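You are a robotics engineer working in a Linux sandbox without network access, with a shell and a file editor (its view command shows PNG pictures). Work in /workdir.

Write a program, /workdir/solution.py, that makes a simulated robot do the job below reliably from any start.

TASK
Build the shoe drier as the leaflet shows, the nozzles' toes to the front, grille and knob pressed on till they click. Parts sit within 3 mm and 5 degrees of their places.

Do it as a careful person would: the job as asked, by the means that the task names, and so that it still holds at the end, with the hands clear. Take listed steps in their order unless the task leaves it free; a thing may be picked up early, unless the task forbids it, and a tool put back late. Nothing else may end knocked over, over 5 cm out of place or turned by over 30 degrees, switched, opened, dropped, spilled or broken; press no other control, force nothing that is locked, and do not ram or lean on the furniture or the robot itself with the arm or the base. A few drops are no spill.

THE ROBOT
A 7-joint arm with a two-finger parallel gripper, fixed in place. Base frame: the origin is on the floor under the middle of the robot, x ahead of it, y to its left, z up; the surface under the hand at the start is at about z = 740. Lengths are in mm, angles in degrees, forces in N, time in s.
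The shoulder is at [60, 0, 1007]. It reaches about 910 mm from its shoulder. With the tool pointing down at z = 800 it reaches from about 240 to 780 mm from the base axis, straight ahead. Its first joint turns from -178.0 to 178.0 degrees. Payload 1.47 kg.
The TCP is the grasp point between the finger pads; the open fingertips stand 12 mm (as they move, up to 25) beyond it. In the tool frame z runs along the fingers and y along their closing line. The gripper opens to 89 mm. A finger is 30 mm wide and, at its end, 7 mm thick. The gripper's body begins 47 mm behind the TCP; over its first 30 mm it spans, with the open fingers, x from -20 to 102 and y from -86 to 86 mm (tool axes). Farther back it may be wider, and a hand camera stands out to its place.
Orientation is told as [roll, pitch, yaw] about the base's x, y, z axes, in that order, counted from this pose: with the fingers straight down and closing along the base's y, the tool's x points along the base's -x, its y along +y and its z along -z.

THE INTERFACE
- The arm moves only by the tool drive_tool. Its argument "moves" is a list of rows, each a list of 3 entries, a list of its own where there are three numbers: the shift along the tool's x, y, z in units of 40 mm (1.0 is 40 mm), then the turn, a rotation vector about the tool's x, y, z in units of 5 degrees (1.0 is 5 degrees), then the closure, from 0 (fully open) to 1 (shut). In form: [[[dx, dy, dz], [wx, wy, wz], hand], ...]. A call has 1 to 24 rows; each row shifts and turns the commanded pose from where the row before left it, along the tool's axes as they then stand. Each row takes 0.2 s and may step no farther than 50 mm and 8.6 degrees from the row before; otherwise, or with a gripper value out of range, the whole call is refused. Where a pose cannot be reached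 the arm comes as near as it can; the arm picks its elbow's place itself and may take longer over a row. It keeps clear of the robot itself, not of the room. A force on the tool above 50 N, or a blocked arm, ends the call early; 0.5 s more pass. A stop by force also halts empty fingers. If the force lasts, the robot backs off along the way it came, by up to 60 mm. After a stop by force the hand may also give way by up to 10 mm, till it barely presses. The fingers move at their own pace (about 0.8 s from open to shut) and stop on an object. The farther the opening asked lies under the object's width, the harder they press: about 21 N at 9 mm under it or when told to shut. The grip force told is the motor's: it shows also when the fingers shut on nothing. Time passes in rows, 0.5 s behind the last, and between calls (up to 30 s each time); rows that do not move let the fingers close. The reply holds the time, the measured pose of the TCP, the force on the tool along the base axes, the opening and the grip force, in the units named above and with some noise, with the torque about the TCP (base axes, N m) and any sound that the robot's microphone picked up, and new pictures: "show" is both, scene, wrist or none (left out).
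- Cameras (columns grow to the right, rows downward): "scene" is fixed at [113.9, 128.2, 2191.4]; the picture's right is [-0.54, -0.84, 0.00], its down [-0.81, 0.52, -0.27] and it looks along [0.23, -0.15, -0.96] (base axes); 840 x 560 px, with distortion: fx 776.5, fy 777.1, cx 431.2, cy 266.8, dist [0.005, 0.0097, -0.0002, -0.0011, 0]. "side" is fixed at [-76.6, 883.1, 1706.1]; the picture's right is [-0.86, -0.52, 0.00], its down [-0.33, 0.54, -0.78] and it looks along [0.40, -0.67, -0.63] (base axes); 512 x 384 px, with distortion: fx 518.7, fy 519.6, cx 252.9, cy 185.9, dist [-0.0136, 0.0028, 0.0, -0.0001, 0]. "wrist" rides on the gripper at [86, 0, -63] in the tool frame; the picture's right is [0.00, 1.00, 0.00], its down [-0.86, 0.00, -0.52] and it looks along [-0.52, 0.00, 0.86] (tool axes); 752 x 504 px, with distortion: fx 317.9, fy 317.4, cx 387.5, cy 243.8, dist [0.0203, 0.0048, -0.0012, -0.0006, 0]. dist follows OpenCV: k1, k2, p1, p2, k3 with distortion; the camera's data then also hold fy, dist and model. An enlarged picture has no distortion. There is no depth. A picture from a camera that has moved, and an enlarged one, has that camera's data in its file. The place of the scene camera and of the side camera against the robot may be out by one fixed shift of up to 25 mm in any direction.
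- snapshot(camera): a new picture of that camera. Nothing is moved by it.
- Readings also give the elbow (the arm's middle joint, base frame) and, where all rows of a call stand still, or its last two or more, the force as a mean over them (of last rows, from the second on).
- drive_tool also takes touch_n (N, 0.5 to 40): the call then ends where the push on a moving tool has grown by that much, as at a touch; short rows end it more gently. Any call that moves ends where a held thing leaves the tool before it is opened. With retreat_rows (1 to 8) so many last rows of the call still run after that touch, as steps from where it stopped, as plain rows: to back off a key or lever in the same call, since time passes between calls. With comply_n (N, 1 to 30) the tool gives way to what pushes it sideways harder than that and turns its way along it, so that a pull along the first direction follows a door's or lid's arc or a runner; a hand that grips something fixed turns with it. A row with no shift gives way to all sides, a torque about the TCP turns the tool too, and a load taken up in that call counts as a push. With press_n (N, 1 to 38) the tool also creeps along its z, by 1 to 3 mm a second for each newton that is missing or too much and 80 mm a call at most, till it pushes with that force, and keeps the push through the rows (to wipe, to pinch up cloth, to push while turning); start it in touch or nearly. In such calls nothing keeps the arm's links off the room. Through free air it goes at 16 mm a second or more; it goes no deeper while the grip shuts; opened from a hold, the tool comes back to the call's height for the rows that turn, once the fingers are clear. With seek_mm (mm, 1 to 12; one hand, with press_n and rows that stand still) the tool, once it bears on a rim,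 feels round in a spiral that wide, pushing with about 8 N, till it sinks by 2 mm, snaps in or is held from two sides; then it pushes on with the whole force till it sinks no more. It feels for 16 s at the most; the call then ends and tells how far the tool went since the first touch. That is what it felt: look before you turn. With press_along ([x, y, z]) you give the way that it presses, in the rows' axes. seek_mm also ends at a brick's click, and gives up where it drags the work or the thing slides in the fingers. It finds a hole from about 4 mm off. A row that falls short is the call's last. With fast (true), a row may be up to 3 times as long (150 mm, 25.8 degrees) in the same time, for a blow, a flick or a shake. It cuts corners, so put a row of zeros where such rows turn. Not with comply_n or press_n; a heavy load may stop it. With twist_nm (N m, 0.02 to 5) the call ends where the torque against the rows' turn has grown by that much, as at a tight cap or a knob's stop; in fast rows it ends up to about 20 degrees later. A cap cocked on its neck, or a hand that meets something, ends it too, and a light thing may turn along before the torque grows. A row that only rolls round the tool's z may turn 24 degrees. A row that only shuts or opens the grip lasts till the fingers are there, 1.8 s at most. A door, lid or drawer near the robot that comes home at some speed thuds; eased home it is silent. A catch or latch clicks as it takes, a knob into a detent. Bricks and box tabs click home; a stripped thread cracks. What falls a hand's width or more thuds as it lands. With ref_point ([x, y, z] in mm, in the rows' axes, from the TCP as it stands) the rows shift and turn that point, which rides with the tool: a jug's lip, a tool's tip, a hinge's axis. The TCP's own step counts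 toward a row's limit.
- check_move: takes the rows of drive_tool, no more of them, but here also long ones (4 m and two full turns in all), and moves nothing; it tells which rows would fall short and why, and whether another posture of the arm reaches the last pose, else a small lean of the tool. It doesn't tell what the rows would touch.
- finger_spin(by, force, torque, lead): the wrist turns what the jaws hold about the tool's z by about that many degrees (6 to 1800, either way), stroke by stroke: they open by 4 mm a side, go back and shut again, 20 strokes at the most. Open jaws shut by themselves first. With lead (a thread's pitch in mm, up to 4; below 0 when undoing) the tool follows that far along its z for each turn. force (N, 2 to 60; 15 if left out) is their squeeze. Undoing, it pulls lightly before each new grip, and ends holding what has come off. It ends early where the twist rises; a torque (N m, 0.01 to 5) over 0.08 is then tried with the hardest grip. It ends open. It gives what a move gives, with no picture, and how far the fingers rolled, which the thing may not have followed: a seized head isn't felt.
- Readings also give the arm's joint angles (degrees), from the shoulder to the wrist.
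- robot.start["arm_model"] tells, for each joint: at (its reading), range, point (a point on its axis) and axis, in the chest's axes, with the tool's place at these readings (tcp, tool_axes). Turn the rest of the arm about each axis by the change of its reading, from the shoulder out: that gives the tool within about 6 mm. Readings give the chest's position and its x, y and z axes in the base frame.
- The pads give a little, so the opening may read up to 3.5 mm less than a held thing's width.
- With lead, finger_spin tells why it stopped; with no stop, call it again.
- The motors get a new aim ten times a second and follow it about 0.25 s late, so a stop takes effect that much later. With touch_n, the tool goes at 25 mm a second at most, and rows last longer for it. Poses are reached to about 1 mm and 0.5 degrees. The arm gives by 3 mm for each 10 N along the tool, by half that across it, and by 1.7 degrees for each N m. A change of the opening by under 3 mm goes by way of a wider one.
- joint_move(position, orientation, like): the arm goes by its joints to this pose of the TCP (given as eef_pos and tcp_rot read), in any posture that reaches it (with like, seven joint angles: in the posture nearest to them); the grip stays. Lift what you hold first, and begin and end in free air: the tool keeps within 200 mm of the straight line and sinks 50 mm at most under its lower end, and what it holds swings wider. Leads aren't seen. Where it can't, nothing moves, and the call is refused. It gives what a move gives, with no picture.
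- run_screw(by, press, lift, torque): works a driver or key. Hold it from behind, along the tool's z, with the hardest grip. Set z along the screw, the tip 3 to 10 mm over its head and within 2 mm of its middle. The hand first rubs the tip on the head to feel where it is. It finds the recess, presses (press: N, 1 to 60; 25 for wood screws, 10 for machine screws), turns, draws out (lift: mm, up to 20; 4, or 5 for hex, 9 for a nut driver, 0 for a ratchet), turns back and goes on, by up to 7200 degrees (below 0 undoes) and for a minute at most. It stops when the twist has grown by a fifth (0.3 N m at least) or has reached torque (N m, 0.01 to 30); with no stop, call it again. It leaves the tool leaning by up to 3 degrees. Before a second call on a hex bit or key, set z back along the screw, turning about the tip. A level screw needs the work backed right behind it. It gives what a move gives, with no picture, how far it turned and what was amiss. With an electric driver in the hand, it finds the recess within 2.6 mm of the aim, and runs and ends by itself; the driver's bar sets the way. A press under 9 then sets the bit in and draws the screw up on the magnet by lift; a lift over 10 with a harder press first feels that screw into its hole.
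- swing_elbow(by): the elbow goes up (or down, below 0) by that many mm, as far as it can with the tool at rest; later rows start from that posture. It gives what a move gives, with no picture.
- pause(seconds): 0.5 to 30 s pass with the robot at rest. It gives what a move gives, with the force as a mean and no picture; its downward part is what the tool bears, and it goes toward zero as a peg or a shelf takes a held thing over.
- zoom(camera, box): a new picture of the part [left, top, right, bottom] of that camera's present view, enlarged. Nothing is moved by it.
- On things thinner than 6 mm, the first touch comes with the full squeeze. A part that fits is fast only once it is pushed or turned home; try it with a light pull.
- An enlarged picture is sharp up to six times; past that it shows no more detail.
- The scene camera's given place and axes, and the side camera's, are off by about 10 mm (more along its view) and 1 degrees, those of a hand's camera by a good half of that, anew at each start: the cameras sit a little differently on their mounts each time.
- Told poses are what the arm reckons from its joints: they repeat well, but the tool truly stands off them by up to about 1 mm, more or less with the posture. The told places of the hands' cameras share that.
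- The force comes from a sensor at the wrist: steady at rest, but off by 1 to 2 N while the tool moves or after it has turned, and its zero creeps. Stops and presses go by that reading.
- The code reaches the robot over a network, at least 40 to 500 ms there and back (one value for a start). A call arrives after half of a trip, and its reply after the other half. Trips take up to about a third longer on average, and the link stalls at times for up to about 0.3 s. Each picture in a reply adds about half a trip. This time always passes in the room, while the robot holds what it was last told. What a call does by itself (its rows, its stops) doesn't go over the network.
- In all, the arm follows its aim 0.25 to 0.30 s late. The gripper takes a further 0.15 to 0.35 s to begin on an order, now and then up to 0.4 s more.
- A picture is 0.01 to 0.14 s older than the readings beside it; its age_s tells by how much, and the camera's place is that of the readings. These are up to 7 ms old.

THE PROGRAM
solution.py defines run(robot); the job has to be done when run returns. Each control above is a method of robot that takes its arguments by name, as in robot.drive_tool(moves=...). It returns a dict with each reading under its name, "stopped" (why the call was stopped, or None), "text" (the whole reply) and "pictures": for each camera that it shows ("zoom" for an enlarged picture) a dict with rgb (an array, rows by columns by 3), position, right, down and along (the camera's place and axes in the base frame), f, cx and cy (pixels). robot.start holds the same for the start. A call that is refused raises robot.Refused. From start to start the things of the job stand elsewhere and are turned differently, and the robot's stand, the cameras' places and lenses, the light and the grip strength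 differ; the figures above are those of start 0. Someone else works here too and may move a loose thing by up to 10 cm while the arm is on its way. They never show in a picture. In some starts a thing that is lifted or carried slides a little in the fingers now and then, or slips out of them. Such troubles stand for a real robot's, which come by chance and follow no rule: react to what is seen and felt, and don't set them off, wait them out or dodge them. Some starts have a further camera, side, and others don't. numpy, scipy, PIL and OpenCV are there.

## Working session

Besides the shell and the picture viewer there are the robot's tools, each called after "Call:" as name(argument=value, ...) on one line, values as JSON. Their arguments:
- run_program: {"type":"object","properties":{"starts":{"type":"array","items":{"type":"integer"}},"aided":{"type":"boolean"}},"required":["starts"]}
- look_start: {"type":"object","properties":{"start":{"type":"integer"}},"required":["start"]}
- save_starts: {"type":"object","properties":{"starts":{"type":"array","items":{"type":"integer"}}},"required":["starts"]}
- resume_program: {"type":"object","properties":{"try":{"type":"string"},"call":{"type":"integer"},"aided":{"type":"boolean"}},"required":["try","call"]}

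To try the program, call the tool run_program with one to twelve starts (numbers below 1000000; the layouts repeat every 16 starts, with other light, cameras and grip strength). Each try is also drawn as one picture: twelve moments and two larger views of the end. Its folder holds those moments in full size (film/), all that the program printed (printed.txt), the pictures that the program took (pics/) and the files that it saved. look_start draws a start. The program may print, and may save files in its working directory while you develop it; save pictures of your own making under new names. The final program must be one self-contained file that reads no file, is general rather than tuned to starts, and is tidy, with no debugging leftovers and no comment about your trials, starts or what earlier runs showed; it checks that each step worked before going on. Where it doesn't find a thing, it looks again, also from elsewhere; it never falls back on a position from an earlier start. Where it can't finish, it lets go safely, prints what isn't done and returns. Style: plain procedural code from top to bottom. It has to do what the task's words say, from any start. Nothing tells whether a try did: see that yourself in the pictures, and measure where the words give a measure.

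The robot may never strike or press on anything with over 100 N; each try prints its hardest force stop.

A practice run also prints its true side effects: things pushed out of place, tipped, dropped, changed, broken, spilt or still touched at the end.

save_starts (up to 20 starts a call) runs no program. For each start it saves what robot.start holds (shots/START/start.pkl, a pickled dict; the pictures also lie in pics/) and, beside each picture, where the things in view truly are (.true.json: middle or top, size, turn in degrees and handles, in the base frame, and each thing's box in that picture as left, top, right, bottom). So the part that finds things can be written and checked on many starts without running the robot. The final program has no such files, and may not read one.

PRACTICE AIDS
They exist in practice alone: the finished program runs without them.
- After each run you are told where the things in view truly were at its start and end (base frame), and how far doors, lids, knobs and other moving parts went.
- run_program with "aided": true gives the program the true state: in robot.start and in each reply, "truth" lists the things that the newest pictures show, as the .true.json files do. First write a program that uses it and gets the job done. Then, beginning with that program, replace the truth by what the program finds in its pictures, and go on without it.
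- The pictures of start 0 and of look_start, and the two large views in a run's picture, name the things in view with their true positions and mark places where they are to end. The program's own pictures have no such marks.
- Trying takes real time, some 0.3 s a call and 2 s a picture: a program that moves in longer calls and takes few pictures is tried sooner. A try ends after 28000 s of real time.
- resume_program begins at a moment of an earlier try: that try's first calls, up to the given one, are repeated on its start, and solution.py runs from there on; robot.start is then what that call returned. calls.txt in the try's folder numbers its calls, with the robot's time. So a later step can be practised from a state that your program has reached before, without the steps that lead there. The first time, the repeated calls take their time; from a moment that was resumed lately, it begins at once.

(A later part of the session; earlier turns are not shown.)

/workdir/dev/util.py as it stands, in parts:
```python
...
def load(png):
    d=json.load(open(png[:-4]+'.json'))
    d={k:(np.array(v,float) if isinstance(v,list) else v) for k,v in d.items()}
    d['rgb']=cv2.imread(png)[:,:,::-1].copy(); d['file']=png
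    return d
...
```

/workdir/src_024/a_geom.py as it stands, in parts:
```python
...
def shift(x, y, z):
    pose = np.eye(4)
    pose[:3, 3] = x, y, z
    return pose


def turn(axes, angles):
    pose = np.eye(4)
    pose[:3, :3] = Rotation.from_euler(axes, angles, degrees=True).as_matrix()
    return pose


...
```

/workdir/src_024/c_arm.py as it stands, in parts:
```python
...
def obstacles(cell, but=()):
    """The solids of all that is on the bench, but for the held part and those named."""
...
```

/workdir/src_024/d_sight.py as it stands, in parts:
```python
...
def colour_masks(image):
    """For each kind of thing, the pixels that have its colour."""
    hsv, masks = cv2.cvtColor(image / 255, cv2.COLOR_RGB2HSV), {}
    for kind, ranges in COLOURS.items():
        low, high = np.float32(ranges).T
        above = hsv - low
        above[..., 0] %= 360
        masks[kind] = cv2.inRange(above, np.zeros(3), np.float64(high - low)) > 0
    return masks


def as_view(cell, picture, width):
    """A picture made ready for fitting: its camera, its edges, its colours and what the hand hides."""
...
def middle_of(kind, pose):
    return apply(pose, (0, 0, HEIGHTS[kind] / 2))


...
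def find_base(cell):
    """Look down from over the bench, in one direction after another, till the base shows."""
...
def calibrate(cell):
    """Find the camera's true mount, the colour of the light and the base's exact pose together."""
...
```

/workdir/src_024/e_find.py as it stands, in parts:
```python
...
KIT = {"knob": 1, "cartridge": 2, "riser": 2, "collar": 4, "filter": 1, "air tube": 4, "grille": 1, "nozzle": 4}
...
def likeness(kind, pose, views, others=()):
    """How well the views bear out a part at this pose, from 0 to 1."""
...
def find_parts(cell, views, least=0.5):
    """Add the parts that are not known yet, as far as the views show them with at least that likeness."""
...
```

Call:
run_program(starts=[5012,5013,5014,5015,5016,5017,5018,5019,5020,5021,5022,5023])

```text
start 5012: the program ran to its end; ended at 947 s after 603 calls; force stops 0; side effects: none; picture: runs/034_start5012/film.png
truly, at the start (base frame, mm): drip collar middle [41.0, 443.0, 758.0], turned -134.0 degrees; air tube middle [197.0, 766.0, 758.0], turned -139.0 degrees; nozzle middle [477.0, 88.0, 784.0], turned -45.0 degrees; drip collar middle [59.0, 611.0, 748.0], turned -53.0 degrees; air tube middle [112.0, 415.0, 792.0], turned -133.0 degrees; nozzle middle [555.0, 11.0, 784.0], turned -45.0 degrees; drip collar middle [-18.0, 494.0, 755.0], turned -74.0 degrees; air tube middle [292.0, 639.0, 792.0], turned 121.0 degrees; riser tube middle [619.0, 216.0, 782.0], turned 16.0 degrees; nozzle middle [559.0, 170.0, 784.0], turned -45.0 degrees; drip collar middle [204.0, 518.0, 758.0], turned -136.0 degrees; air tube middle [308.0, 511.0, 792.0], turned 151.0 degrees; riser tube middle [609.0, -32.0, 782.0], turned -13.0 degrees; nozzle middle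 [636.0, 92.0, 784.0], turned -45.0 degrees; charcoal cartridge middle [410.0, 139.0, 772.0], turned 64.0 degrees; charcoal cartridge middle [457.0, 158.0, 772.0], turned 35.0 degrees
truly, at the end (base frame, mm): drip collar middle [536.0, 309.0, 803.0], turned 165.0 degrees; air tube middle [316.0, 402.0, 845.0], turned -179.0 degrees; nozzle middle [464.0, 237.0, 906.0], turned -44.0 degrees; drip collar middle [472.0, 246.0, 803.0], turned -99.0 degrees; air tube middle [472.0, 245.0, 845.0], turned 167.0 degrees; nozzle middle [528.0, 301.0, 956.0], turned -44.0 degrees; drip collar middle [317.0, 401.0, 803.0], turned -90.0 degrees; air tube middle [535.0, 309.0, 845.0], turned 76.0 degrees; riser tube middle [535.0, 309.0, 905.0], turned 31.0 degrees; nozzle middle [308.0, 394.0, 906.0], turned -46.0 degrees; drip collar middle [380.0, 465.0, 803.0], turned -106.0 degrees; air tube middle [380.0, 465.0, 845.0], turned 178.0 degrees; riser tube middle [379.0, 465.0, 905.0], turned 46.0 degrees; nozzle middle [371.0, 456.0, 956.0], turned -44.0 degrees; charcoal cartridge middle [368.0, 363.0, 817.0], turned 96.0 degrees; charcoal cartridge middle [432.0, 296.0, 817.0], turned 20.0 degrees
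The shoe drier is built.

start 5013: the program ran to its end; ended at 909 s after 572 calls; force stops 0; side effects: none; picture: runs/034_start5013/film.png
truly, at the start (base frame, mm): drip collar middle [338.0, 409.0, 748.0], turned 131.0 degrees; air tube middle [524.0, 348.0, 792.0], turned 67.0 degrees; nozzle middle [350.0, -275.0, 784.0], turned -90.0 degrees; drip collar middle [336.0, 234.0, 758.0], turned 110.0 degrees; air tube middle [607.0, 297.0, 792.0], turned 83.0 degrees; nozzle middle [350.0, -385.0, 784.0], turned -90.0 degrees; drip collar middle [431.0, 364.0, 757.0], turned -131.0 degrees; air tube middle [513.0, 254.0, 792.0], turned 178.0 degrees; riser tube middle [575.0, -309.0, 782.0], turned 24.0 degrees; nozzle middle [465.0, -275.0, 784.0], turned -90.0 degrees; drip collar middle [436.0, 196.0, 758.0], turned 32.0 degrees; air tube middle [534.0, 140.0, 792.0], turned -43.0 degrees; riser tube middle [644.0, -376.0, 772.0], turned 1.0 degrees; nozzle middle [465.0, -385.0, 784.0], turned -90.0 degrees; charcoal cartridge middle [285.0, 136.0, 772.0], turned 176.0 degrees; charcoal cartridge middle [540.0, -413.0, 772.0], turned 160.0 degrees
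truly, at the end (base frame, mm): drip collar middle [547.0, 60.0, 803.0], turned 117.0 degrees; air tube middle [457.0, 60.0, 845.0], turned 53.0 degrees; nozzle middle [445.0, -160.0, 906.0], turned -90.0 degrees; drip collar middle [547.0, -160.0, 803.0], turned 50.0 degrees; air tube middle [547.0, -160.0, 845.0], turned 33.0 degrees; nozzle middle [535.0, -160.0, 956.0], turned -88.0 degrees; drip collar middle [457.0, -161.0, 803.0], turned 136.0 degrees; air tube middle [547.0, 60.0, 845.0], turned 144.0 degrees; riser tube middle [547.0, 60.0, 905.0], turned 54.0 degrees; nozzle middle [445.0, 60.0, 906.0], turned -91.0 degrees; drip collar middle [458.0, 61.0, 803.0], turned 17.0 degrees; air tube middle [457.0, -160.0, 845.0], turned -133.0 degrees; riser tube middle [548.0, -160.0, 905.0], turned 16.0 degrees; nozzle middle [535.0, 60.0, 956.0], turned -90.0 degrees; charcoal cartridge middle [466.0, -4.0, 817.0], turned 146.0 degrees; charcoal cartridge middle [466.0, -96.0, 817.0], turned -169.0 degrees
The shoe drier is built.

start 5014: the program ran to its end; ended at 920 s after 600 calls; force stops 0; side effects: none; picture: runs/034_start5014/film.png
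truly, at the start (base frame, mm): drip collar middle [328.0, 421.0, 758.0], turned 146.0 degrees; air tube middle [651.0, 254.0, 792.0], turned 101.0 degrees; nozzle middle [400.0, -175.0, 784.0], turned -90.0 degrees; drip collar middle [644.0, 343.0, 758.0], turned 25.0 degrees; air tube middle [378.0, 506.0, 782.0], turned 46.0 degrees; nozzle middle [387.0, -282.0, 784.0], turned 67.0 degrees; drip collar middle [485.0, 447.0, 758.0], turned -67.0 degrees; air tube middle [571.0, 273.0, 792.0], turned 77.0 degrees; riser tube middle [425.0, -352.0, 782.0], turned -154.0 degrees; nozzle middle [515.0, -175.0, 784.0], turned -90.0 degrees; drip collar middle [520.0, 353.0, 758.0], turned -97.0 degrees; air tube middle [620.0, 485.0, 782.0], turned 140.0 degrees; riser tube middle [478.0, -426.0, 758.0], turned 176.0 degrees; nozzle middle [515.0, -285.0, 784.0], turned -90.0 degrees; charcoal cartridge middle [346.0, -109.0, 772.0], turned -116.0 degrees; charcoal cartridge middle [433.0, -54.0, 772.0], turned 121.0 degrees
truly, at the end (base frame, mm): drip collar middle [508.0, -60.0, 803.0], turned 72.0 degrees; air tube middle [507.0, 161.0, 845.0], turned 86.0 degrees; nozzle middle [497.0, -60.0, 906.0], turned -90.0 degrees; drip collar middle [598.0, -59.0, 803.0], turned -5.0 degrees; air tube middle [598.0, -60.0, 845.0], turned -14.0 degrees; nozzle middle [587.0, -60.0, 956.0], turned -90.0 degrees; drip collar middle [596.0, 160.0, 803.0], turned -97.0 degrees; air tube middle [597.0, 160.0, 845.0], turned 62.0 degrees; riser tube middle [597.0, 161.0, 905.0], turned -93.0 degrees; nozzle middle [495.0, 161.0, 906.0], turned -90.0 degrees; drip collar middle [508.0, 160.0, 803.0], turned -111.0 degrees; air tube middle [508.0, -60.0, 845.0], turned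 124.0 degrees; riser tube middle [598.0, -60.0, 905.0], turned -42.0 degrees; nozzle middle [584.0, 161.0, 956.0], turned -90.0 degrees; charcoal cartridge middle [515.0, 96.0, 817.0], turned -85.0 degrees; charcoal cartridge middle [516.0, 4.0, 817.0], turned 121.0 degrees
The shoe drier is built.

start 5015: the program ran to its end; ended at 1175 s after 599 calls; force stops 0; side effects: none; picture: runs/034_start5015/film.png
truly, at the start (base frame, mm): drip collar middle [454.0, 503.0, 748.0], turned -114.0 degrees; air tube middle [568.0, 483.0, 782.0], turned 58.0 degrees; nozzle middle [500.0, -175.0, 784.0], turned -90.0 degrees; drip collar middle [744.0, 266.0, 758.0], turned -114.0 degrees; air tube middle [633.0, 349.0, 792.0], turned 5.0 degrees; nozzle middle [485.0, -276.0, 784.0], turned 124.0 degrees; drip collar middle [565.0, 410.0, 758.0], turned -90.0 degrees; air tube middle [476.0, 246.0, 792.0], turned -151.0 degrees; riser tube middle [839.0, -293.0, 758.0], turned 80.0 degrees; nozzle middle [615.0, -175.0, 784.0], turned -90.0 degrees; drip collar middle [730.0, 421.0, 758.0], turned 8.0 degrees; air tube middle [662.0, 486.0, 782.0], turned 106.0 degrees; riser tube middle [609.0, -343.0, 782.0], turned -91.0 degrees; nozzle middle [615.0, -285.0, 784.0], turned -90.0 degrees; charcoal cartridge middle [614.0, 267.0, 772.0], turned -6.0 degrees; charcoal cartridge middle [444.0, 49.0, 772.0], turned 109.0 degrees
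truly, at the end (base frame, mm): drip collar middle [698.0, 160.0, 803.0], turned -175.0 degrees; air tube middle [608.0, 160.0, 845.0], turned 29.0 degrees; nozzle middle [597.0, -60.0, 906.0], turned -89.0 degrees; drip collar middle [698.0, -60.0, 803.0], turned -174.0 degrees; air tube middle [697.0, -60.0, 845.0], turned -25.0 degrees; nozzle middle [686.0, -60.0, 956.0], turned -91.0 degrees; drip collar middle [607.0, 159.0, 803.0], turned -135.0 degrees; air tube middle [697.0, 160.0, 845.0], turned -166.0 degrees; riser tube middle [698.0, -60.0, 905.0], turned 45.0 degrees; nozzle middle [596.0, 160.0, 906.0], turned -90.0 degrees; drip collar middle [608.0, -60.0, 803.0], turned -6.0 degrees; air tube middle [608.0, -60.0, 845.0], turned 61.0 degrees; riser tube middle [697.0, 160.0, 905.0], turned -1.0 degrees; nozzle middle [686.0, 159.0, 956.0], turned -89.0 degrees; charcoal cartridge middle [616.0, 95.0, 817.0], turned -21.0 degrees; charcoal cartridge middle [616.0, 3.0, 817.0], turned 108.0 degrees
The shoe drier is built.

start 5016: the program ran to its end; ended at 1032 s after 640 calls; force stops 0; side effects: none; picture: runs/034_start5016/film.png
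truly, at the start (base frame, mm): drip collar middle [397.0, 494.0, 748.0], turned 75.0 degrees; air tube middle [470.0, 414.0, 792.0], turned 1.0 degrees; nozzle middle [400.0, -175.0, 784.0], turned -90.0 degrees; drip collar middle [370.0, 381.0, 758.0], turned -57.0 degrees; air tube middle [634.0, 251.0, 792.0], turned -83.0 degrees; nozzle middle [400.0, -285.0, 784.0], turned -90.0 degrees; drip collar middle [499.0, 499.0, 748.0], turned 61.0 degrees; air tube middle [652.0, 375.0, 792.0], turned 158.0 degrees; riser tube middle [516.0, -341.0, 782.0], turned -154.0 degrees; nozzle middle [515.0, -175.0, 784.0], turned -90.0 degrees; drip collar middle [612.0, 492.0, 748.0], turned -118.0 degrees; air tube middle [657.0, 305.0, 792.0], turned 85.0 degrees; riser tube middle [624.0, -272.0, 782.0], turned 9.0 degrees; nozzle middle [515.0, -285.0, 784.0], turned -90.0 degrees; charcoal cartridge middle [338.0, -235.0, 772.0], turned -91.0 degrees; charcoal cartridge middle [429.0, -118.0, 772.0], turned 33.0 degrees
truly, at the end (base frame, mm): drip collar middle [597.0, -59.0, 803.0], turned -30.0 degrees; air tube middle [598.0, 160.0, 845.0], turned -30.0 degrees; nozzle middle [496.0, -60.0, 906.0], turned -90.0 degrees; drip collar middle [598.0, 160.0, 803.0], turned -102.0 degrees; air tube middle [507.0, -60.0, 845.0], turned -128.0 degrees; nozzle middle [587.0, -60.0, 956.0], turned -89.0 degrees; drip collar middle [507.0, 161.0, 803.0], turned 31.0 degrees; air tube middle [598.0, -60.0, 845.0], turned 113.0 degrees; riser tube middle [598.0, -60.0, 905.0], turned -78.0 degrees; nozzle middle [496.0, 160.0, 906.0], turned -91.0 degrees; drip collar middle [507.0, -61.0, 803.0], turned 21.0 degrees; air tube middle [507.0, 160.0, 845.0], turned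 55.0 degrees; riser tube middle [598.0, 160.0, 905.0], turned 54.0 degrees; nozzle middle [587.0, 160.0, 956.0], turned -90.0 degrees; charcoal cartridge middle [516.0, 96.0, 817.0], turned -1.0 degrees; charcoal cartridge middle [515.0, 4.0, 817.0], turned -11.0 degrees
The shoe drier is built.

start 5017: the program ran to its end; ended at 810 s after 567 calls; force stops 0; side effects: none; picture: runs/034_start5017/film.png
truly, at the start (base frame, mm): drip collar middle [377.0, 360.0, 758.0], turned -90.0 degrees; air tube middle [632.0, 192.0, 792.0], turned 63.0 degrees; nozzle middle [400.0, -225.0, 784.0], turned -90.0 degrees; drip collar middle [377.0, 272.0, 758.0], turned -90.0 degrees; air tube middle [408.0, 428.0, 782.0], turned -106.0 degrees; nozzle middle [400.0, -335.0, 784.0], turned -90.0 degrees; drip collar middle [673.0, 266.0, 758.0], turned 49.0 degrees; air tube middle [591.0, 271.0, 792.0], turned -103.0 degrees; riser tube middle [519.0, -408.0, 782.0], turned 151.0 degrees; nozzle middle [515.0, -225.0, 784.0], turned -90.0 degrees; drip collar middle [498.0, 261.0, 758.0], turned 153.0 degrees; air tube middle [616.0, 390.0, 792.0], turned -108.0 degrees; riser tube middle [587.0, -212.0, 782.0], turned 164.0 degrees; nozzle middle [515.0, -335.0, 784.0], turned -90.0 degrees; charcoal cartridge middle [521.0, 186.0, 772.0], turned 104.0 degrees; charcoal cartridge middle [633.0, -267.0, 772.0], turned -119.0 degrees
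truly, at the end (base frame, mm): drip collar middle [507.0, -110.0, 803.0], turned -180.0 degrees; air tube middle [597.0, -111.0, 845.0], turned 33.0 degrees; nozzle middle [495.0, -110.0, 906.0], turned -89.0 degrees; drip collar middle [598.0, 110.0, 803.0], turned -120.0 degrees; air tube middle [507.0, -110.0, 845.0], turned -165.0 degrees; nozzle middle [585.0, -110.0, 956.0], turned -91.0 degrees; drip collar middle [598.0, -109.0, 803.0], turned -11.0 degrees; air tube middle [598.0, 110.0, 845.0], turned -118.0 degrees; riser tube middle [598.0, 110.0, 905.0], turned -149.0 degrees; nozzle middle [496.0, 111.0, 906.0], turned -90.0 degrees; drip collar middle [508.0, 111.0, 803.0], turned 167.0 degrees; air tube middle [507.0, 111.0, 845.0], turned -123.0 degrees; riser tube middle [597.0, -110.0, 905.0], turned 119.0 degrees; nozzle middle [587.0, 110.0, 956.0], turned -89.0 degrees; charcoal cartridge middle [516.0, -46.0, 817.0], turned 14.0 degrees; charcoal cartridge middle [517.0, 46.0, 817.0], turned -91.0 degrees
The shoe drier is built.

start 5018: the program ran to its end; ended at 1024 s after 608 calls; force stops 0; side effects: none; picture: runs/034_start5018/film.png
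truly, at the start (base frame, mm): drip collar middle [642.0, 318.0, 758.0], turned -172.0 degrees; air tube middle [379.0, 373.0, 792.0], turned -72.0 degrees; nozzle middle [400.0, -225.0, 784.0], turned -90.0 degrees; drip collar middle [339.0, 282.0, 758.0], turned -69.0 degrees; air tube middle [720.0, 246.0, 782.0], turned 178.0 degrees; nozzle middle [400.0, -335.0, 784.0], turned -90.0 degrees; drip collar middle [401.0, 444.0, 748.0], turned 27.0 degrees; air tube middle [330.0, -7.0, 792.0], turned -178.0 degrees; riser tube middle [459.0, -476.0, 758.0], turned 173.0 degrees; nozzle middle [515.0, -225.0, 784.0], turned -90.0 degrees; drip collar middle [545.0, 254.0, 758.0], turned -114.0 degrees; air tube middle [629.0, 186.0, 792.0], turned -111.0 degrees; riser tube middle [670.0, -383.0, 782.0], turned 159.0 degrees; nozzle middle [515.0, -335.0, 784.0], turned -90.0 degrees; charcoal cartridge middle [309.0, -88.0, 762.0], turned 34.0 degrees; charcoal cartridge middle [442.0, -275.0, 772.0], turned 104.0 degrees
truly, at the end (base frame, mm): drip collar middle [597.0, -110.0, 803.0], turned 123.0 degrees; air tube middle [597.0, -110.0, 845.0], turned -132.0 degrees; nozzle middle [495.0, -111.0, 906.0], turned -91.0 degrees; drip collar middle [507.0, 110.0, 803.0], turned -38.0 degrees; air tube middle [507.0, -111.0, 845.0], turned 73.0 degrees; nozzle middle [585.0, -110.0, 956.0], turned -90.0 degrees; drip collar middle [506.0, -109.0, 803.0], turned -124.0 degrees; air tube middle [597.0, 110.0, 845.0], turned -162.0 degrees; riser tube middle [597.0, -110.0, 905.0], turned -56.0 degrees; nozzle middle [495.0, 110.0, 906.0], turned -90.0 degrees; drip collar middle [596.0, 110.0, 803.0], turned -85.0 degrees; air tube middle [507.0, 111.0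, 845.0], turned -126.0 degrees; riser tube middle [596.0, 110.0, 905.0], turned -156.0 degrees; nozzle middle [584.0, 110.0, 956.0], turned -89.0 degrees; charcoal cartridge middle [516.0, 46.0, 817.0], turned 95.0 degrees; charcoal cartridge middle [515.0, -46.0, 817.0], turned 149.0 degrees
The shoe drier is built.

start 5019: the program ran to its end; ended at 849 s after 576 calls; force stops 0; side effects: none; picture: runs/034_start5019/film.png
truly, at the start (base frame, mm): drip collar middle [448.0, 487.0, 748.0], turned -22.0 degrees; air tube middle [438.0, 344.0, 792.0], turned -174.0 degrees; nozzle middle [400.0, -175.0, 784.0], turned -90.0 degrees; drip collar middle [353.0, 384.0, 758.0], turned -54.0 degrees; air tube middle [359.0, 530.0, 757.0], turned 176.0 degrees; nozzle middle [400.0, -285.0, 784.0], turned -90.0 degrees; drip collar middle [351.0, 241.0, 758.0], turned -102.0 degrees; air tube middle [554.0, 339.0, 792.0], turned -180.0 degrees; riser tube middle [399.0, -100.0, 782.0], turned -159.0 degrees; nozzle middle [498.0, -180.0, 783.0], turned 129.0 degrees; drip collar middle [623.0, 390.0, 758.0], turned -158.0 degrees; air tube middle [545.0, 522.0, 758.0], turned 177.0 degrees; riser tube middle [660.0, -334.0, 782.0], turned 145.0 degrees; nozzle middle [515.0, -285.0, 784.0], turned -90.0 degrees; charcoal cartridge middle [315.0, -18.0, 762.0], turned -49.0 degrees; charcoal cartridge middle [711.0, -201.0, 762.0], turned 86.0 degrees
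truly, at the end (base frame, mm): drip collar middle [507.0, -60.0, 803.0], turned -172.0 degrees; air tube middle [507.0, 160.0, 845.0], turned 155.0 degrees; nozzle middle [495.0, 159.0, 906.0], turned -90.0 degrees; drip collar middle [598.0, -60.0, 803.0], turned -99.0 degrees; air tube middle [597.0, 160.0, 845.0], turned -179.0 degrees; nozzle middle [585.0, 160.0, 956.0], turned -90.0 degrees; drip collar middle [506.0, 160.0, 803.0], turned -58.0 degrees; air tube middle [507.0, -60.0, 845.0], turned 135.0 degrees; riser tube middle [597.0, -60.0, 905.0], turned -143.0 degrees; nozzle middle [585.0, -60.0, 956.0], turned -90.0 degrees; drip collar middle [597.0, 161.0, 803.0], turned -173.0 degrees; air tube middle [597.0, -60.0, 845.0], turned 134.0 degrees; riser tube middle [597.0, 160.0, 905.0], turned -170.0 degrees; nozzle middle [496.0, -60.0, 906.0], turned -90.0 degrees; charcoal cartridge middle [516.0, 5.0, 817.0], turned -48.0 degrees; charcoal cartridge middle [515.0, 96.0, 817.0], turned 116.0 degrees
The shoe drier is built.

start 5020: the program ran to its end; ended at 1045 s after 598 calls; force stops 0; side effects: none; picture: runs/034_start5020/film.png
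truly, at the start (base frame, mm): drip collar middle [512.0, 496.0, 748.0], turned -98.0 degrees; air tube middle [652.0, 445.0, 792.0], turned 83.0 degrees; nozzle middle [400.0, -175.0, 784.0], turned -90.0 degrees; drip collar middle [351.0, 269.0, 758.0], turned -144.0 degrees; air tube middle [666.0, 360.0, 792.0], turned -131.0 degrees; nozzle middle [400.0, -285.0, 784.0], turned -90.0 degrees; drip collar middle [368.0, 430.0, 758.0], turned -152.0 degrees; air tube middle [636.0, 274.0, 792.0], turned -19.0 degrees; riser tube middle [539.0, -354.0, 782.0], turned 36.0 degrees; nozzle middle [515.0, -175.0, 784.0], turned -90.0 degrees; drip collar middle [465.0, 290.0, 758.0], turned 24.0 degrees; air tube middle [583.0, 425.0, 792.0], turned 138.0 degrees; riser tube middle [745.0, -266.0, 758.0], turned 90.0 degrees; nozzle middle [515.0, -285.0, 784.0], turned -90.0 degrees; charcoal cartridge middle [341.0, -112.0, 772.0], turned -13.0 degrees; charcoal cartridge middle [399.0, -20.0, 772.0], turned 15.0 degrees
truly, at the end (base frame, mm): drip collar middle [508.0, -60.0, 803.0], turned 112.0 degrees; air tube middle [508.0, -60.0, 845.0], turned 53.0 degrees; nozzle middle [496.0, -60.0, 906.0], turned -89.0 degrees; drip collar middle [598.0, 160.0, 803.0], turned -159.0 degrees; air tube middle [507.0, 161.0, 845.0], turned -146.0 degrees; nozzle middle [587.0, -60.0, 956.0], turned -89.0 degrees; drip collar middle [507.0, 161.0, 803.0], turned -152.0 degrees; air tube middle [597.0, 160.0, 845.0], turned -34.0 degrees; riser tube middle [596.0, 159.0, 905.0], turned 82.0 degrees; nozzle middle [496.0, 160.0, 906.0], turned -91.0 degrees; drip collar middle [596.0, -60.0, 803.0], turned -21.0 degrees; air tube middle [598.0, -60.0, 845.0],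 turned 93.0 degrees; riser tube middle [598.0, -60.0, 905.0], turned -120.0 degrees; nozzle middle [585.0, 160.0, 956.0], turned -90.0 degrees; charcoal cartridge middle [516.0, 4.0, 817.0], turned 2.0 degrees; charcoal cartridge middle [516.0, 97.0, 817.0], turned 29.0 degrees
The shoe drier is built.

start 5021: the program ran to its end; ended at 875 s after 584 calls; force stops 0; side effects: none; picture: runs/034_start5021/film.png
truly, at the start (base frame, mm): drip collar middle [340.0, 422.0, 758.0], turned -8.0 degrees; air tube middle [420.0, 509.0, 782.0], turned 31.0 degrees; nozzle middle [400.0, -175.0, 784.0], turned -90.0 degrees; drip collar middle [377.0, 322.0, 758.0], turned -90.0 degrees; air tube middle [467.0, 439.0, 792.0], turned 171.0 degrees; nozzle middle [400.0, -285.0, 784.0], turned -90.0 degrees; drip collar middle [472.0, 355.0, 758.0], turned 132.0 degrees; air tube middle [610.0, 428.0, 792.0], turned 176.0 degrees; riser tube middle [512.0, -357.0, 782.0], turned 102.0 degrees; nozzle middle [515.0, -175.0, 784.0], turned -90.0 degrees; drip collar middle [683.0, 359.0, 756.0], turned 35.0 degrees; air tube middle [547.0, 258.0, 792.0], turned 165.0 degrees; riser tube middle [410.0, -68.0, 782.0], turned -160.0 degrees; nozzle middle [515.0, -285.0, 784.0], turned -90.0 degrees; charcoal cartridge middle [315.0, -206.0, 762.0], turned -159.0 degrees; charcoal cartridge middle [458.0, -221.0, 772.0], turned -85.0 degrees
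truly, at the end (base frame, mm): drip collar middle [506.0, 160.0, 803.0], turned -38.0 degrees; air tube middle [507.0, 161.0, 845.0], turned -14.0 degrees; nozzle middle [496.0, -60.0, 906.0], turned -90.0 degrees; drip collar middle [596.0, 160.0, 803.0], turned -120.0 degrees; air tube middle [597.0, 160.0, 845.0], turned 141.0 degrees; nozzle middle [585.0, -61.0, 956.0], turned -90.0 degrees; drip collar middle [598.0, -60.0, 803.0], turned 72.0 degrees; air tube middle [507.0, -60.0, 845.0], turned 130.0 degrees; riser tube middle [597.0, 160.0, 905.0], turned 162.0 degrees; nozzle middle [496.0, 160.0, 906.0], turned -90.0 degrees; drip collar middle [507.0, -61.0, 803.0], turned 48.0 degrees; air tube middle [597.0, -60.0, 845.0], turned 135.0 degrees; riser tube middle [597.0, -60.0, 905.0], turned -114.0 degrees; nozzle middle [586.0, 160.0, 956.0], turned -91.0 degrees; charcoal cartridge middle [515.0, 96.0, 817.0], turned -130.0 degrees; charcoal cartridge middle [516.0, 3.0, 817.0], turned -101.0 degrees
The shoe drier is built.

start 5022: the program ran to its end; ended at 1113 s after 604 calls; force stops 0; side effects: none; picture: runs/034_start5022/film.png
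truly, at the start (base frame, mm): drip collar middle [393.0, 365.0, 757.0], turned 176.0 degrees; air tube middle [628.0, 221.0, 792.0], turned 179.0 degrees; nozzle middle [400.0, -275.0, 784.0], turned -90.0 degrees; drip collar middle [322.0, 240.0, 757.0], turned -20.0 degrees; air tube middle [525.0, 224.0, 792.0], turned 119.0 degrees; nozzle middle [400.0, -385.0, 784.0], turned -90.0 degrees; drip collar middle [643.0, 332.0, 758.0], turned -115.0 degrees; air tube middle [521.0, 405.0, 757.0], turned 0.0 degrees; riser tube middle [641.0, -423.0, 782.0], turned -8.0 degrees; nozzle middle [515.0, -275.0, 784.0], turned -90.0 degrees; drip collar middle [607.0, 148.0, 758.0], turned 109.0 degrees; air tube middle [328.0, 102.0, 792.0], turned 84.0 degrees; riser tube middle [707.0, -350.0, 772.0], turned -114.0 degrees; nozzle middle [515.0, -385.0, 784.0], turned -90.0 degrees; charcoal cartridge middle [443.0, 151.0, 772.0], turned -76.0 degrees; charcoal cartridge middle [430.0, -332.0, 772.0], turned -162.0 degrees
truly, at the end (base frame, mm): drip collar middle [598.0, -160.0, 803.0], turned 81.0 degrees; air tube middle [507.0, -160.0, 845.0], turned 149.0 degrees; nozzle middle [496.0, -160.0, 906.0], turned -89.0 degrees; drip collar middle [506.0, 60.0, 803.0], turned 27.0 degrees; air tube middle [598.0, -160.0, 845.0], turned 75.0 degrees; nozzle middle [586.0, -160.0, 956.0], turned -89.0 degrees; drip collar middle [598.0, 60.0, 803.0], turned -130.0 degrees; air tube middle [598.0, 60.0, 845.0], turned 175.0 degrees; riser tube middle [598.0, -159.0, 905.0], turned 7.0 degrees; nozzle middle [495.0, 60.0, 906.0], turned -90.0 degrees; drip collar middle [508.0, -160.0, 803.0], turned -26.0 degrees; air tube middle [507.0, 60.0, 845.0], turned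 84.0 degrees; riser tube middle [598.0, 60.0, 905.0], turned -84.0 degrees; nozzle middle [587.0, 59.0, 956.0], turned -90.0 degrees; charcoal cartridge middle [516.0, -4.0, 817.0], turned -92.0 degrees; charcoal cartridge middle [515.0, -96.0, 817.0], turned -87.0 degrees
The shoe drier is built.

start 5023: the program ran to its end; ended at 1044 s after 600 calls; force stops 0; side effects: none; picture: runs/034_start5023/film.png
truly, at the start (base frame, mm): drip collar middle [432.0, 444.0, 758.0], turned 24.0 degrees; air tube middle [716.0, 510.0, 757.0], turned -4.0 degrees; nozzle middle [450.0, -175.0, 784.0], turned -90.0 degrees; drip collar middle [624.0, 376.0, 758.0], turned -2.0 degrees; air tube middle [555.0, 307.0, 792.0], turned -171.0 degrees; nozzle middle [450.0, -285.0, 784.0], turned -90.0 degrees; drip collar middle [745.0, 321.0, 754.0], turned 84.0 degrees; air tube middle [461.0, 338.0, 792.0], turned 96.0 degrees; riser tube middle [707.0, -197.0, 782.0], turned -119.0 degrees; nozzle middle [565.0, -175.0, 784.0], turned -90.0 degrees; drip collar middle [526.0, 415.0, 758.0], turned 18.0 degrees; air tube middle [633.0, 307.0, 792.0], turned 116.0 degrees; riser tube middle [703.0, -264.0, 782.0], turned 125.0 degrees; nozzle middle [565.0, -285.0, 784.0], turned -90.0 degrees; charcoal cartridge middle [383.0, -291.0, 772.0], turned 44.0 degrees; charcoal cartridge middle [407.0, -129.0, 772.0], turned -9.0 degrees
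truly, at the end (base frame, mm): drip collar middle [647.0, -60.0, 803.0], turned -36.0 degrees; air tube middle [647.0, 160.0, 845.0], turned -44.0 degrees; nozzle middle [546.0, -60.0, 906.0], turned -90.0 degrees; drip collar middle [557.0, 161.0, 803.0], turned -2.0 degrees; air tube middle [647.0, -60.0, 845.0], turned 159.0 degrees; nozzle middle [635.0, -60.0, 956.0], turned -90.0 degrees; drip collar middle [557.0, -60.0, 803.0], turned -2.0 degrees; air tube middle [557.0, -60.0, 845.0], turned 51.0 degrees; riser tube middle [647.0, -60.0, 905.0], turned -104.0 degrees; nozzle middle [546.0, 160.0, 906.0], turned -91.0 degrees; drip collar middle [648.0, 160.0, 803.0], turned -12.0 degrees; air tube middle [557.0, 160.0, 845.0], turned 101.0 degrees; riser tube middle [647.0, 159.0, 905.0], turned -161.0 degrees; nozzle middle [635.0, 159.0, 956.0], turned -90.0 degrees; charcoal cartridge middle [565.0, 4.0, 817.0], turned 29.0 degrees; charcoal cartridge middle [566.0, 96.0, 817.0], turned 63.0 degrees
The shoe drier is built.
```

```bash
cd /workdir/dev && cat v1.py && timeout 560 python v1.py 034
```

```text
# offline check of a run of the clean file: end poses of grille and knob, and the look-rounds in its calls
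from off import *
import off
off.trace=lambda *a:None
crops=[]; ev=[]
for d in sorted(glob.glob(f'/workdir/runs/{sys.argv[1]}_*')):
    Z=sorted(glob.glob(d+'/pics/*_zoom.png'),key=lambda f:int(os.path.basename(f).split('_')[0]))
    cell={'white':np.ones(3),'mount':np.eye(4),'tool':shift(400,0,1000),'parts':[],'held':None,'leaflet':shift(150,0,-10)@turn('y',-58)}
    it=iter(Z); off.take_view=lambda c,*a:as_view(c,load(next(it)),89); off.travel=off.swing_arm=lambda *a:True
    off.postures=lambda *a:[[0]]; off.raised=lambda *a:[0]
    assert find_base(cell) and calibrate(cell)
    cell['parts']=[{'kind':s['kind'],'pose':seat_pose(cell,i),'place':i} for i,s in enumerate(SEATS)]
    views=[as_view(cell,load(f),89) for f in Z[-3:]]; out=[]
    for i in (1,4):
        p=cell['parts'][i]; g=p['pose']; s,p['pose']=fitted(p['kind'],g,views,obstacles(cell,[p]),1.5)
        p['pose']=refine(p['kind'],p['pose'],views,(2,2,3,3,3,3),others=obstacles(cell,[p]))
        out.append(f"{p['kind']} {s:.2f} {offset(p,g)[0]:.1f}mm {offset(p,g)[1]:.1f}deg dz {(p['pose']-g)[2,3]:.1f}")
    v=views[0]; c=project(v,apply(cell['base'],(0,0,60))).astype(int); im=cv2.copyMakeBorder(cv2.imread(Z[-3]),125,125,125,125,0)[c[1]:c[1]+250,c[0]:c[0]+250].copy()
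    cv2.putText(im,d.split('start')[1],(4,18),0,.6,(0,255,255),2); crops.append(im)
    calls=[l.split() for l in open(d+'/calls.txt') if l.split()[0].isdigit()]; zi=[i for i,c in enumerate(calls) if c[-1]=='zoom']
    F=[json.load(open(f[:-4]+'.json'))['f'] for f in Z]; full=[f<min(F)*1.02 for f in F]; assert len(zi)==len(Z)
    runs_=[]; i=17
    while i<len(Z):
        j=i
        while j<len(Z) and full[j]: j+=1
        if j-i>=3:
            runs_.append((calls[zi[i]][0],j-i,''.join(c[-1][0] for c in calls[zi[i-2]:zi[i]+1]))); ev.append((d,Z[i-2:i+3]))
        i=j+1
    print(os.path.basename(d),' | '.join(out),runs_)
cv2.imwrite('o1.png',np.vstack([np.hstack(crops[i:i+6]) for i in range(0,len(crops),6)]))
rows=[]
for d,fs in ev:
    im=np.hstack([cv2.resize(cv2.imread(f),(300,201),interpolation=cv2.INTER_AREA) for f in fs]); cv2.putText(im,d.split('start')[1]+' '+os.path.basename(fs[0])[:3],(4,18),0,.6,(0,255,255),2); rows.append(im)
if rows: cv2.imwrite('o2.png',np.vstack(rows))
034_start5012 grille 0.91 0.2mm 0.3deg dz -0.1 | knob 0.94 0.4mm 0.6deg dz -0.4 [('333', 4, 'zdddddzdjddddjjdz')]
034_start5013 grille 0.95 0.4mm 0.9deg dz -0.4 | knob 0.92 0.7mm 1.3deg dz -0.4 []
034_start5014 grille 0.95 0.5mm 0.8deg dz 0.0 | knob 0.92 0.6mm 2.6deg dz -0.1 [('549', 4, 'zdjdzddjdz')]
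034_start5015 grille 0.93 0.3mm 0.5deg dz 0.2 | knob 0.90 0.3mm 2.4deg dz -0.1 []
034_start5016 grille 0.93 0.3mm 0.7deg dz 0.3 | knob 0.86 0.2mm 1.0deg dz 0.1 [('93', 3, 'zdjdzdddddddddjdz'), ('345', 4, 'zdjdzddddddddjjdz')]
034_start5017 grille 0.93 0.2mm 0.2deg dz -0.0 | knob 0.91 0.3mm 2.4deg dz -0.2 []
034_start5018 grille 0.84 1.4mm 0.6deg dz -1.0 | knob 0.77 1.2mm 1.4deg dz 1.2 [('210', 3, 'zdjdzddddddddjdz')]
034_start5019 grille 0.93 0.2mm 0.4deg dz 0.0 | knob 0.91 0.2mm 1.4deg dz 0.1 []
034_start5020 grille 0.93 0.4mm 0.8deg dz 0.3 | knob 0.87 0.3mm 2.5deg dz -0.1 []
034_start5021 grille 0.94 0.5mm 0.3deg dz -0.3 | knob 0.94 0.7mm 2.1deg dz -0.5 []
034_start5022 grille 0.96 0.4mm 0.4deg dz 0.3 | knob 0.93 0.2mm 1.0deg dz 0.1 [('334', 4, 'zdjdzdddddddddjjdz')]
034_start5023 grille 0.89 0.5mm 0.9deg dz -0.3 | knob 0.97 0.8mm 1.2deg dz -0.7 [('206', 3, 'zdjdzddddddddjdz')]
```

View /workdir/dev/o1.png

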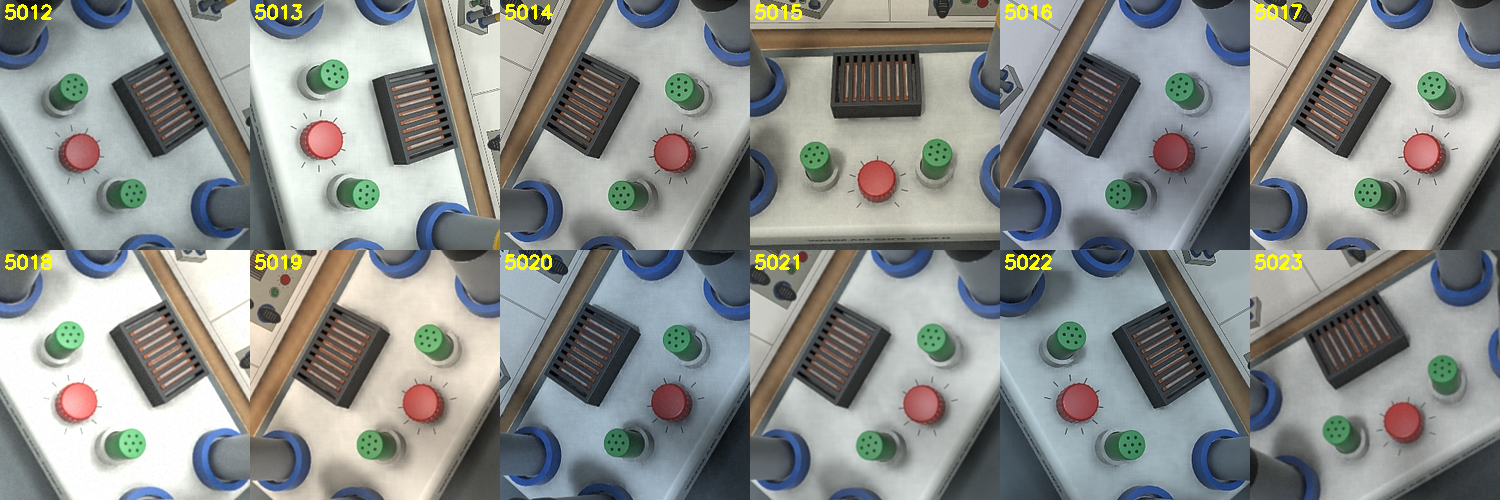

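View /workdir/dev/o2.png

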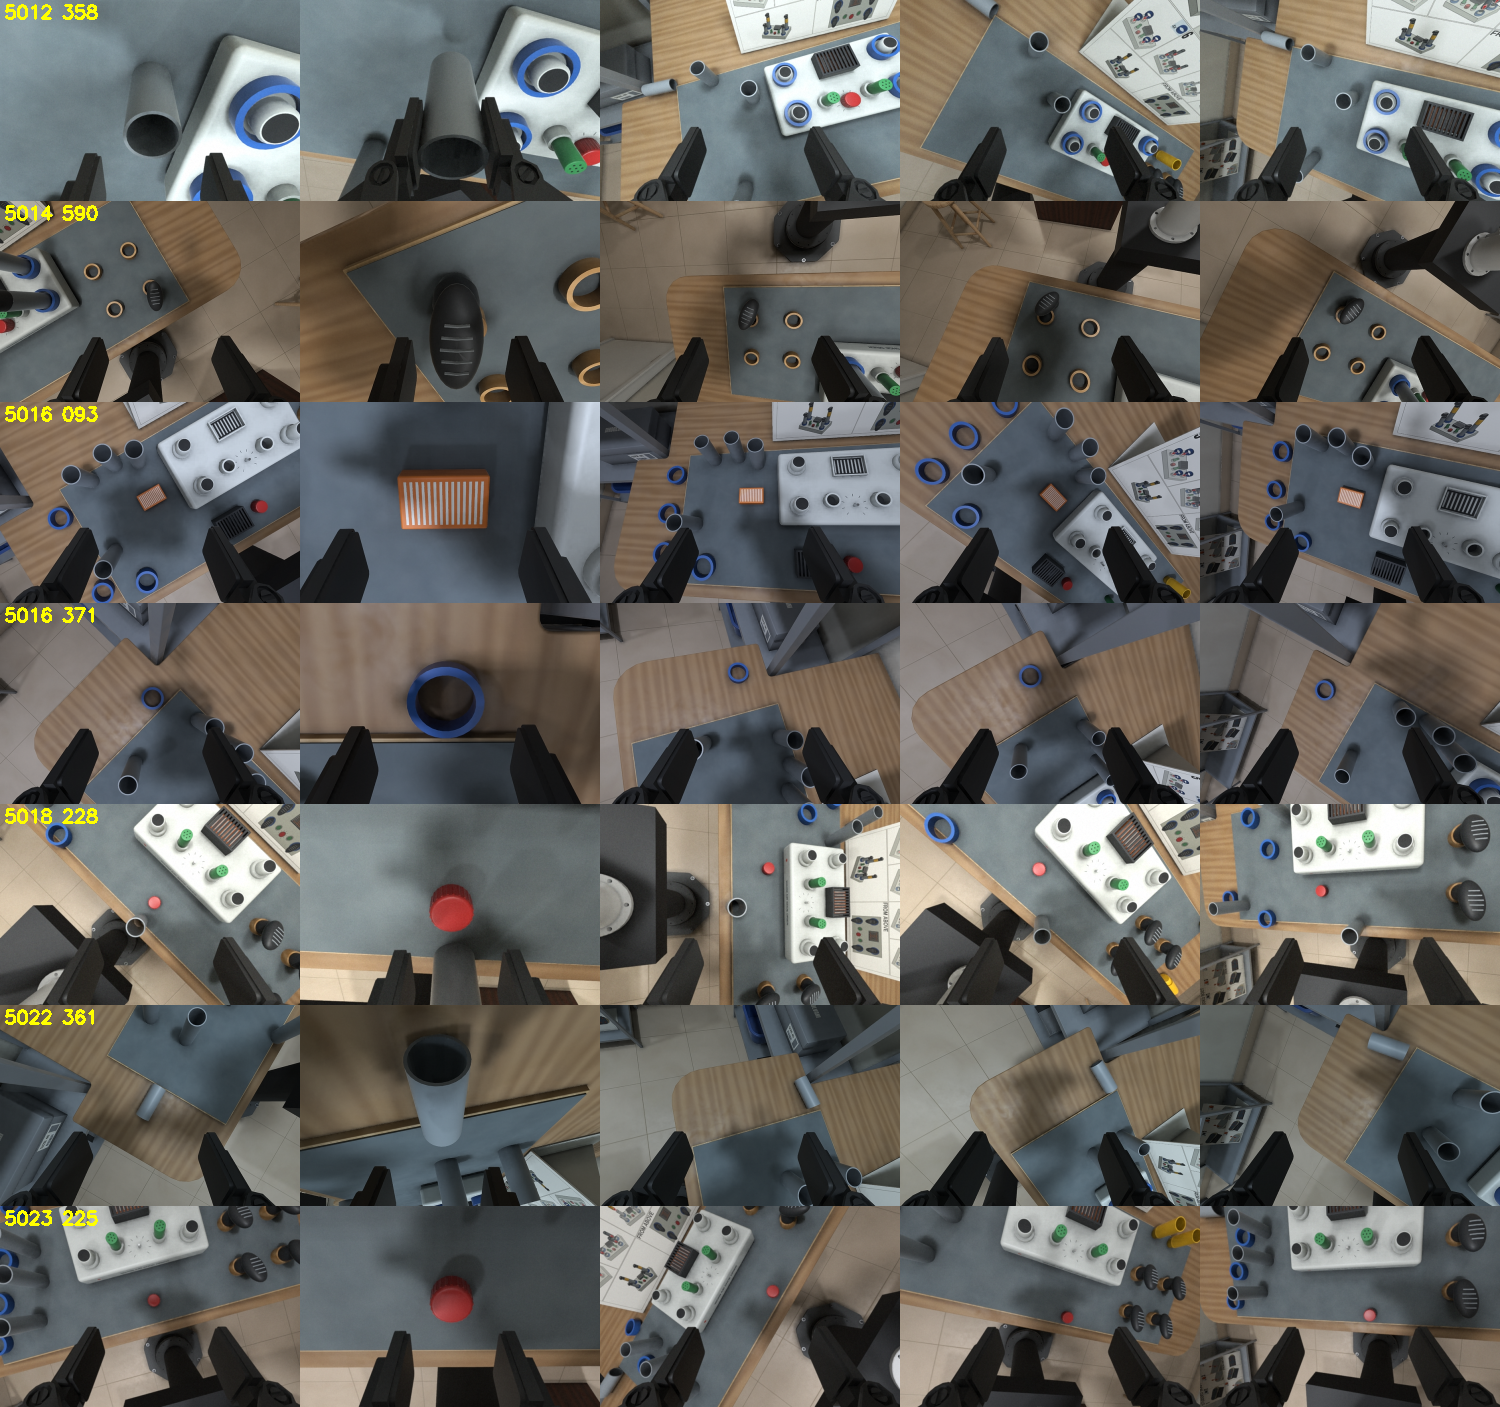

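```bash
cd /workdir/dev && cat > v2.py <<'E'
# python v2.py RUN picture-number kind : where the part was in the last close look, and where in the look-round after it
from off import *
import off
off.trace=lambda *a:None
def setup(d):
    Z=sorted(glob.glob(d+'/pics/*_zoom.png'),key=lambda f:int(os.path.basename(f).split('_')[0]))
    cell={'white':np.ones(3),'mount':np.eye(4),'tool':shift(400,0,1000),'parts':[],'held':None,'leaflet':shift(150,0,-10)@turn('y',-58)}
    it=iter(Z); off.take_view=lambda c,*a:as_view(c,load(next(it)),89); off.travel=off.swing_arm=lambda *a:True
    off.postures=lambda *a:[[0]]; off.raised=lambda *a:[0]
    assert find_base(cell) and calibrate(cell)
    return cell,Z
for arg in sys.argv[1:]:
    run,n,kind=arg.split(':'); cell,Z=setup('/workdir/runs/'+run)
    i=[int(os.path.basename(f).split('_')[0]) for f in Z].index(int(n))
    for k in KIT: KIT[k]=0
    KIT[kind]=1 if kind in ('knob','filter','grille') else 4
    for name,fs in (('before',Z[i:i+2]),('after',Z[i+2:i+5])):
        cell['parts']=[]; views=[as_view(cell,load(f),89 if name=='after' else 60) for f in fs]; find_parts(cell,views,.6)
        print(run,kind,name,[(middle_of(kind,p['pose']).round().tolist(),round(p['pose'][2,2],2),[round(likeness(kind,p['pose'],[v],obstacles(cell,[p])),2) for v in views]) for p in cell['parts']])
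E
timeout 560 python v2.py 034_start5014:590:nozzle 034_start5016:93:filter 034_start5016:371:collar 034_start5018:228:knob "034_start5022:361:air tube" 034_start5023:225:knob 2>&1 | sed 's/np.float64//g'
```

```text
034_start5014 nozzle before [([375.0, -279.0, 784.0], (1.0), [(0.81), (0.9)])]
034_start5014 nozzle after [([375.0, -278.0, 784.0], (1.0), [(0.83), (0.9), (0.83)])]
034_start5016 filter before [([541.0, 267.0, 759.0], (1.0), [(0.94), (1.0)])]
034_start5016 filter after [([540.0, 267.0, 759.0], (1.0), [(0.8), (0.75), (0.69)])]
034_start5016 collar before [([612.0, 492.0, 748.0], (1.0), [(1.0), (0.98)])]
034_start5016 collar after [([593.0, 565.0, 748.0], (1.0), [(0.95), (0.99), (0.92)])]
034_start5018 knob before [([386.0, 1.0, 759.0], (1.0), [(0.68), (1.0)])]
034_start5018 knob after [([418.0, 91.0, 759.0], (1.0), [(0.9), (0.7), (0.92)])]
034_start5022 air tube before [([525.0, 224.0, 792.0], (1.0), [(0.92), (0.92)]), ([627.0, 221.0, 791.0], (1.0), [(0.43), (0.91)]), ([520.0, 405.0, 756.0], (0.0), [(0.89), (0.97)]), ([659.0, 238.0, 787.0], (1.0), [(0.23), (0.69)])]
034_start5022 air tube after [([525.0, 225.0, 792.0], (1.0), [(0.59), (0.75), (0.98)]), ([628.0, 222.0, 792.0], (1.0), [(0.93), (0.73), (0.75)]), ([646.0, 415.0, 758.0], (-0.0), [(0.87), (0.85), (0.88)])]
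034_start5023 knob before [([438.0, 50.0, 759.0], (1.0), [(0.98), (1.0)])]
034_start5023 knob after [([403.0, 5.0, 758.0], (1.0), [(1.0), (0.91), (0.79)])]
```

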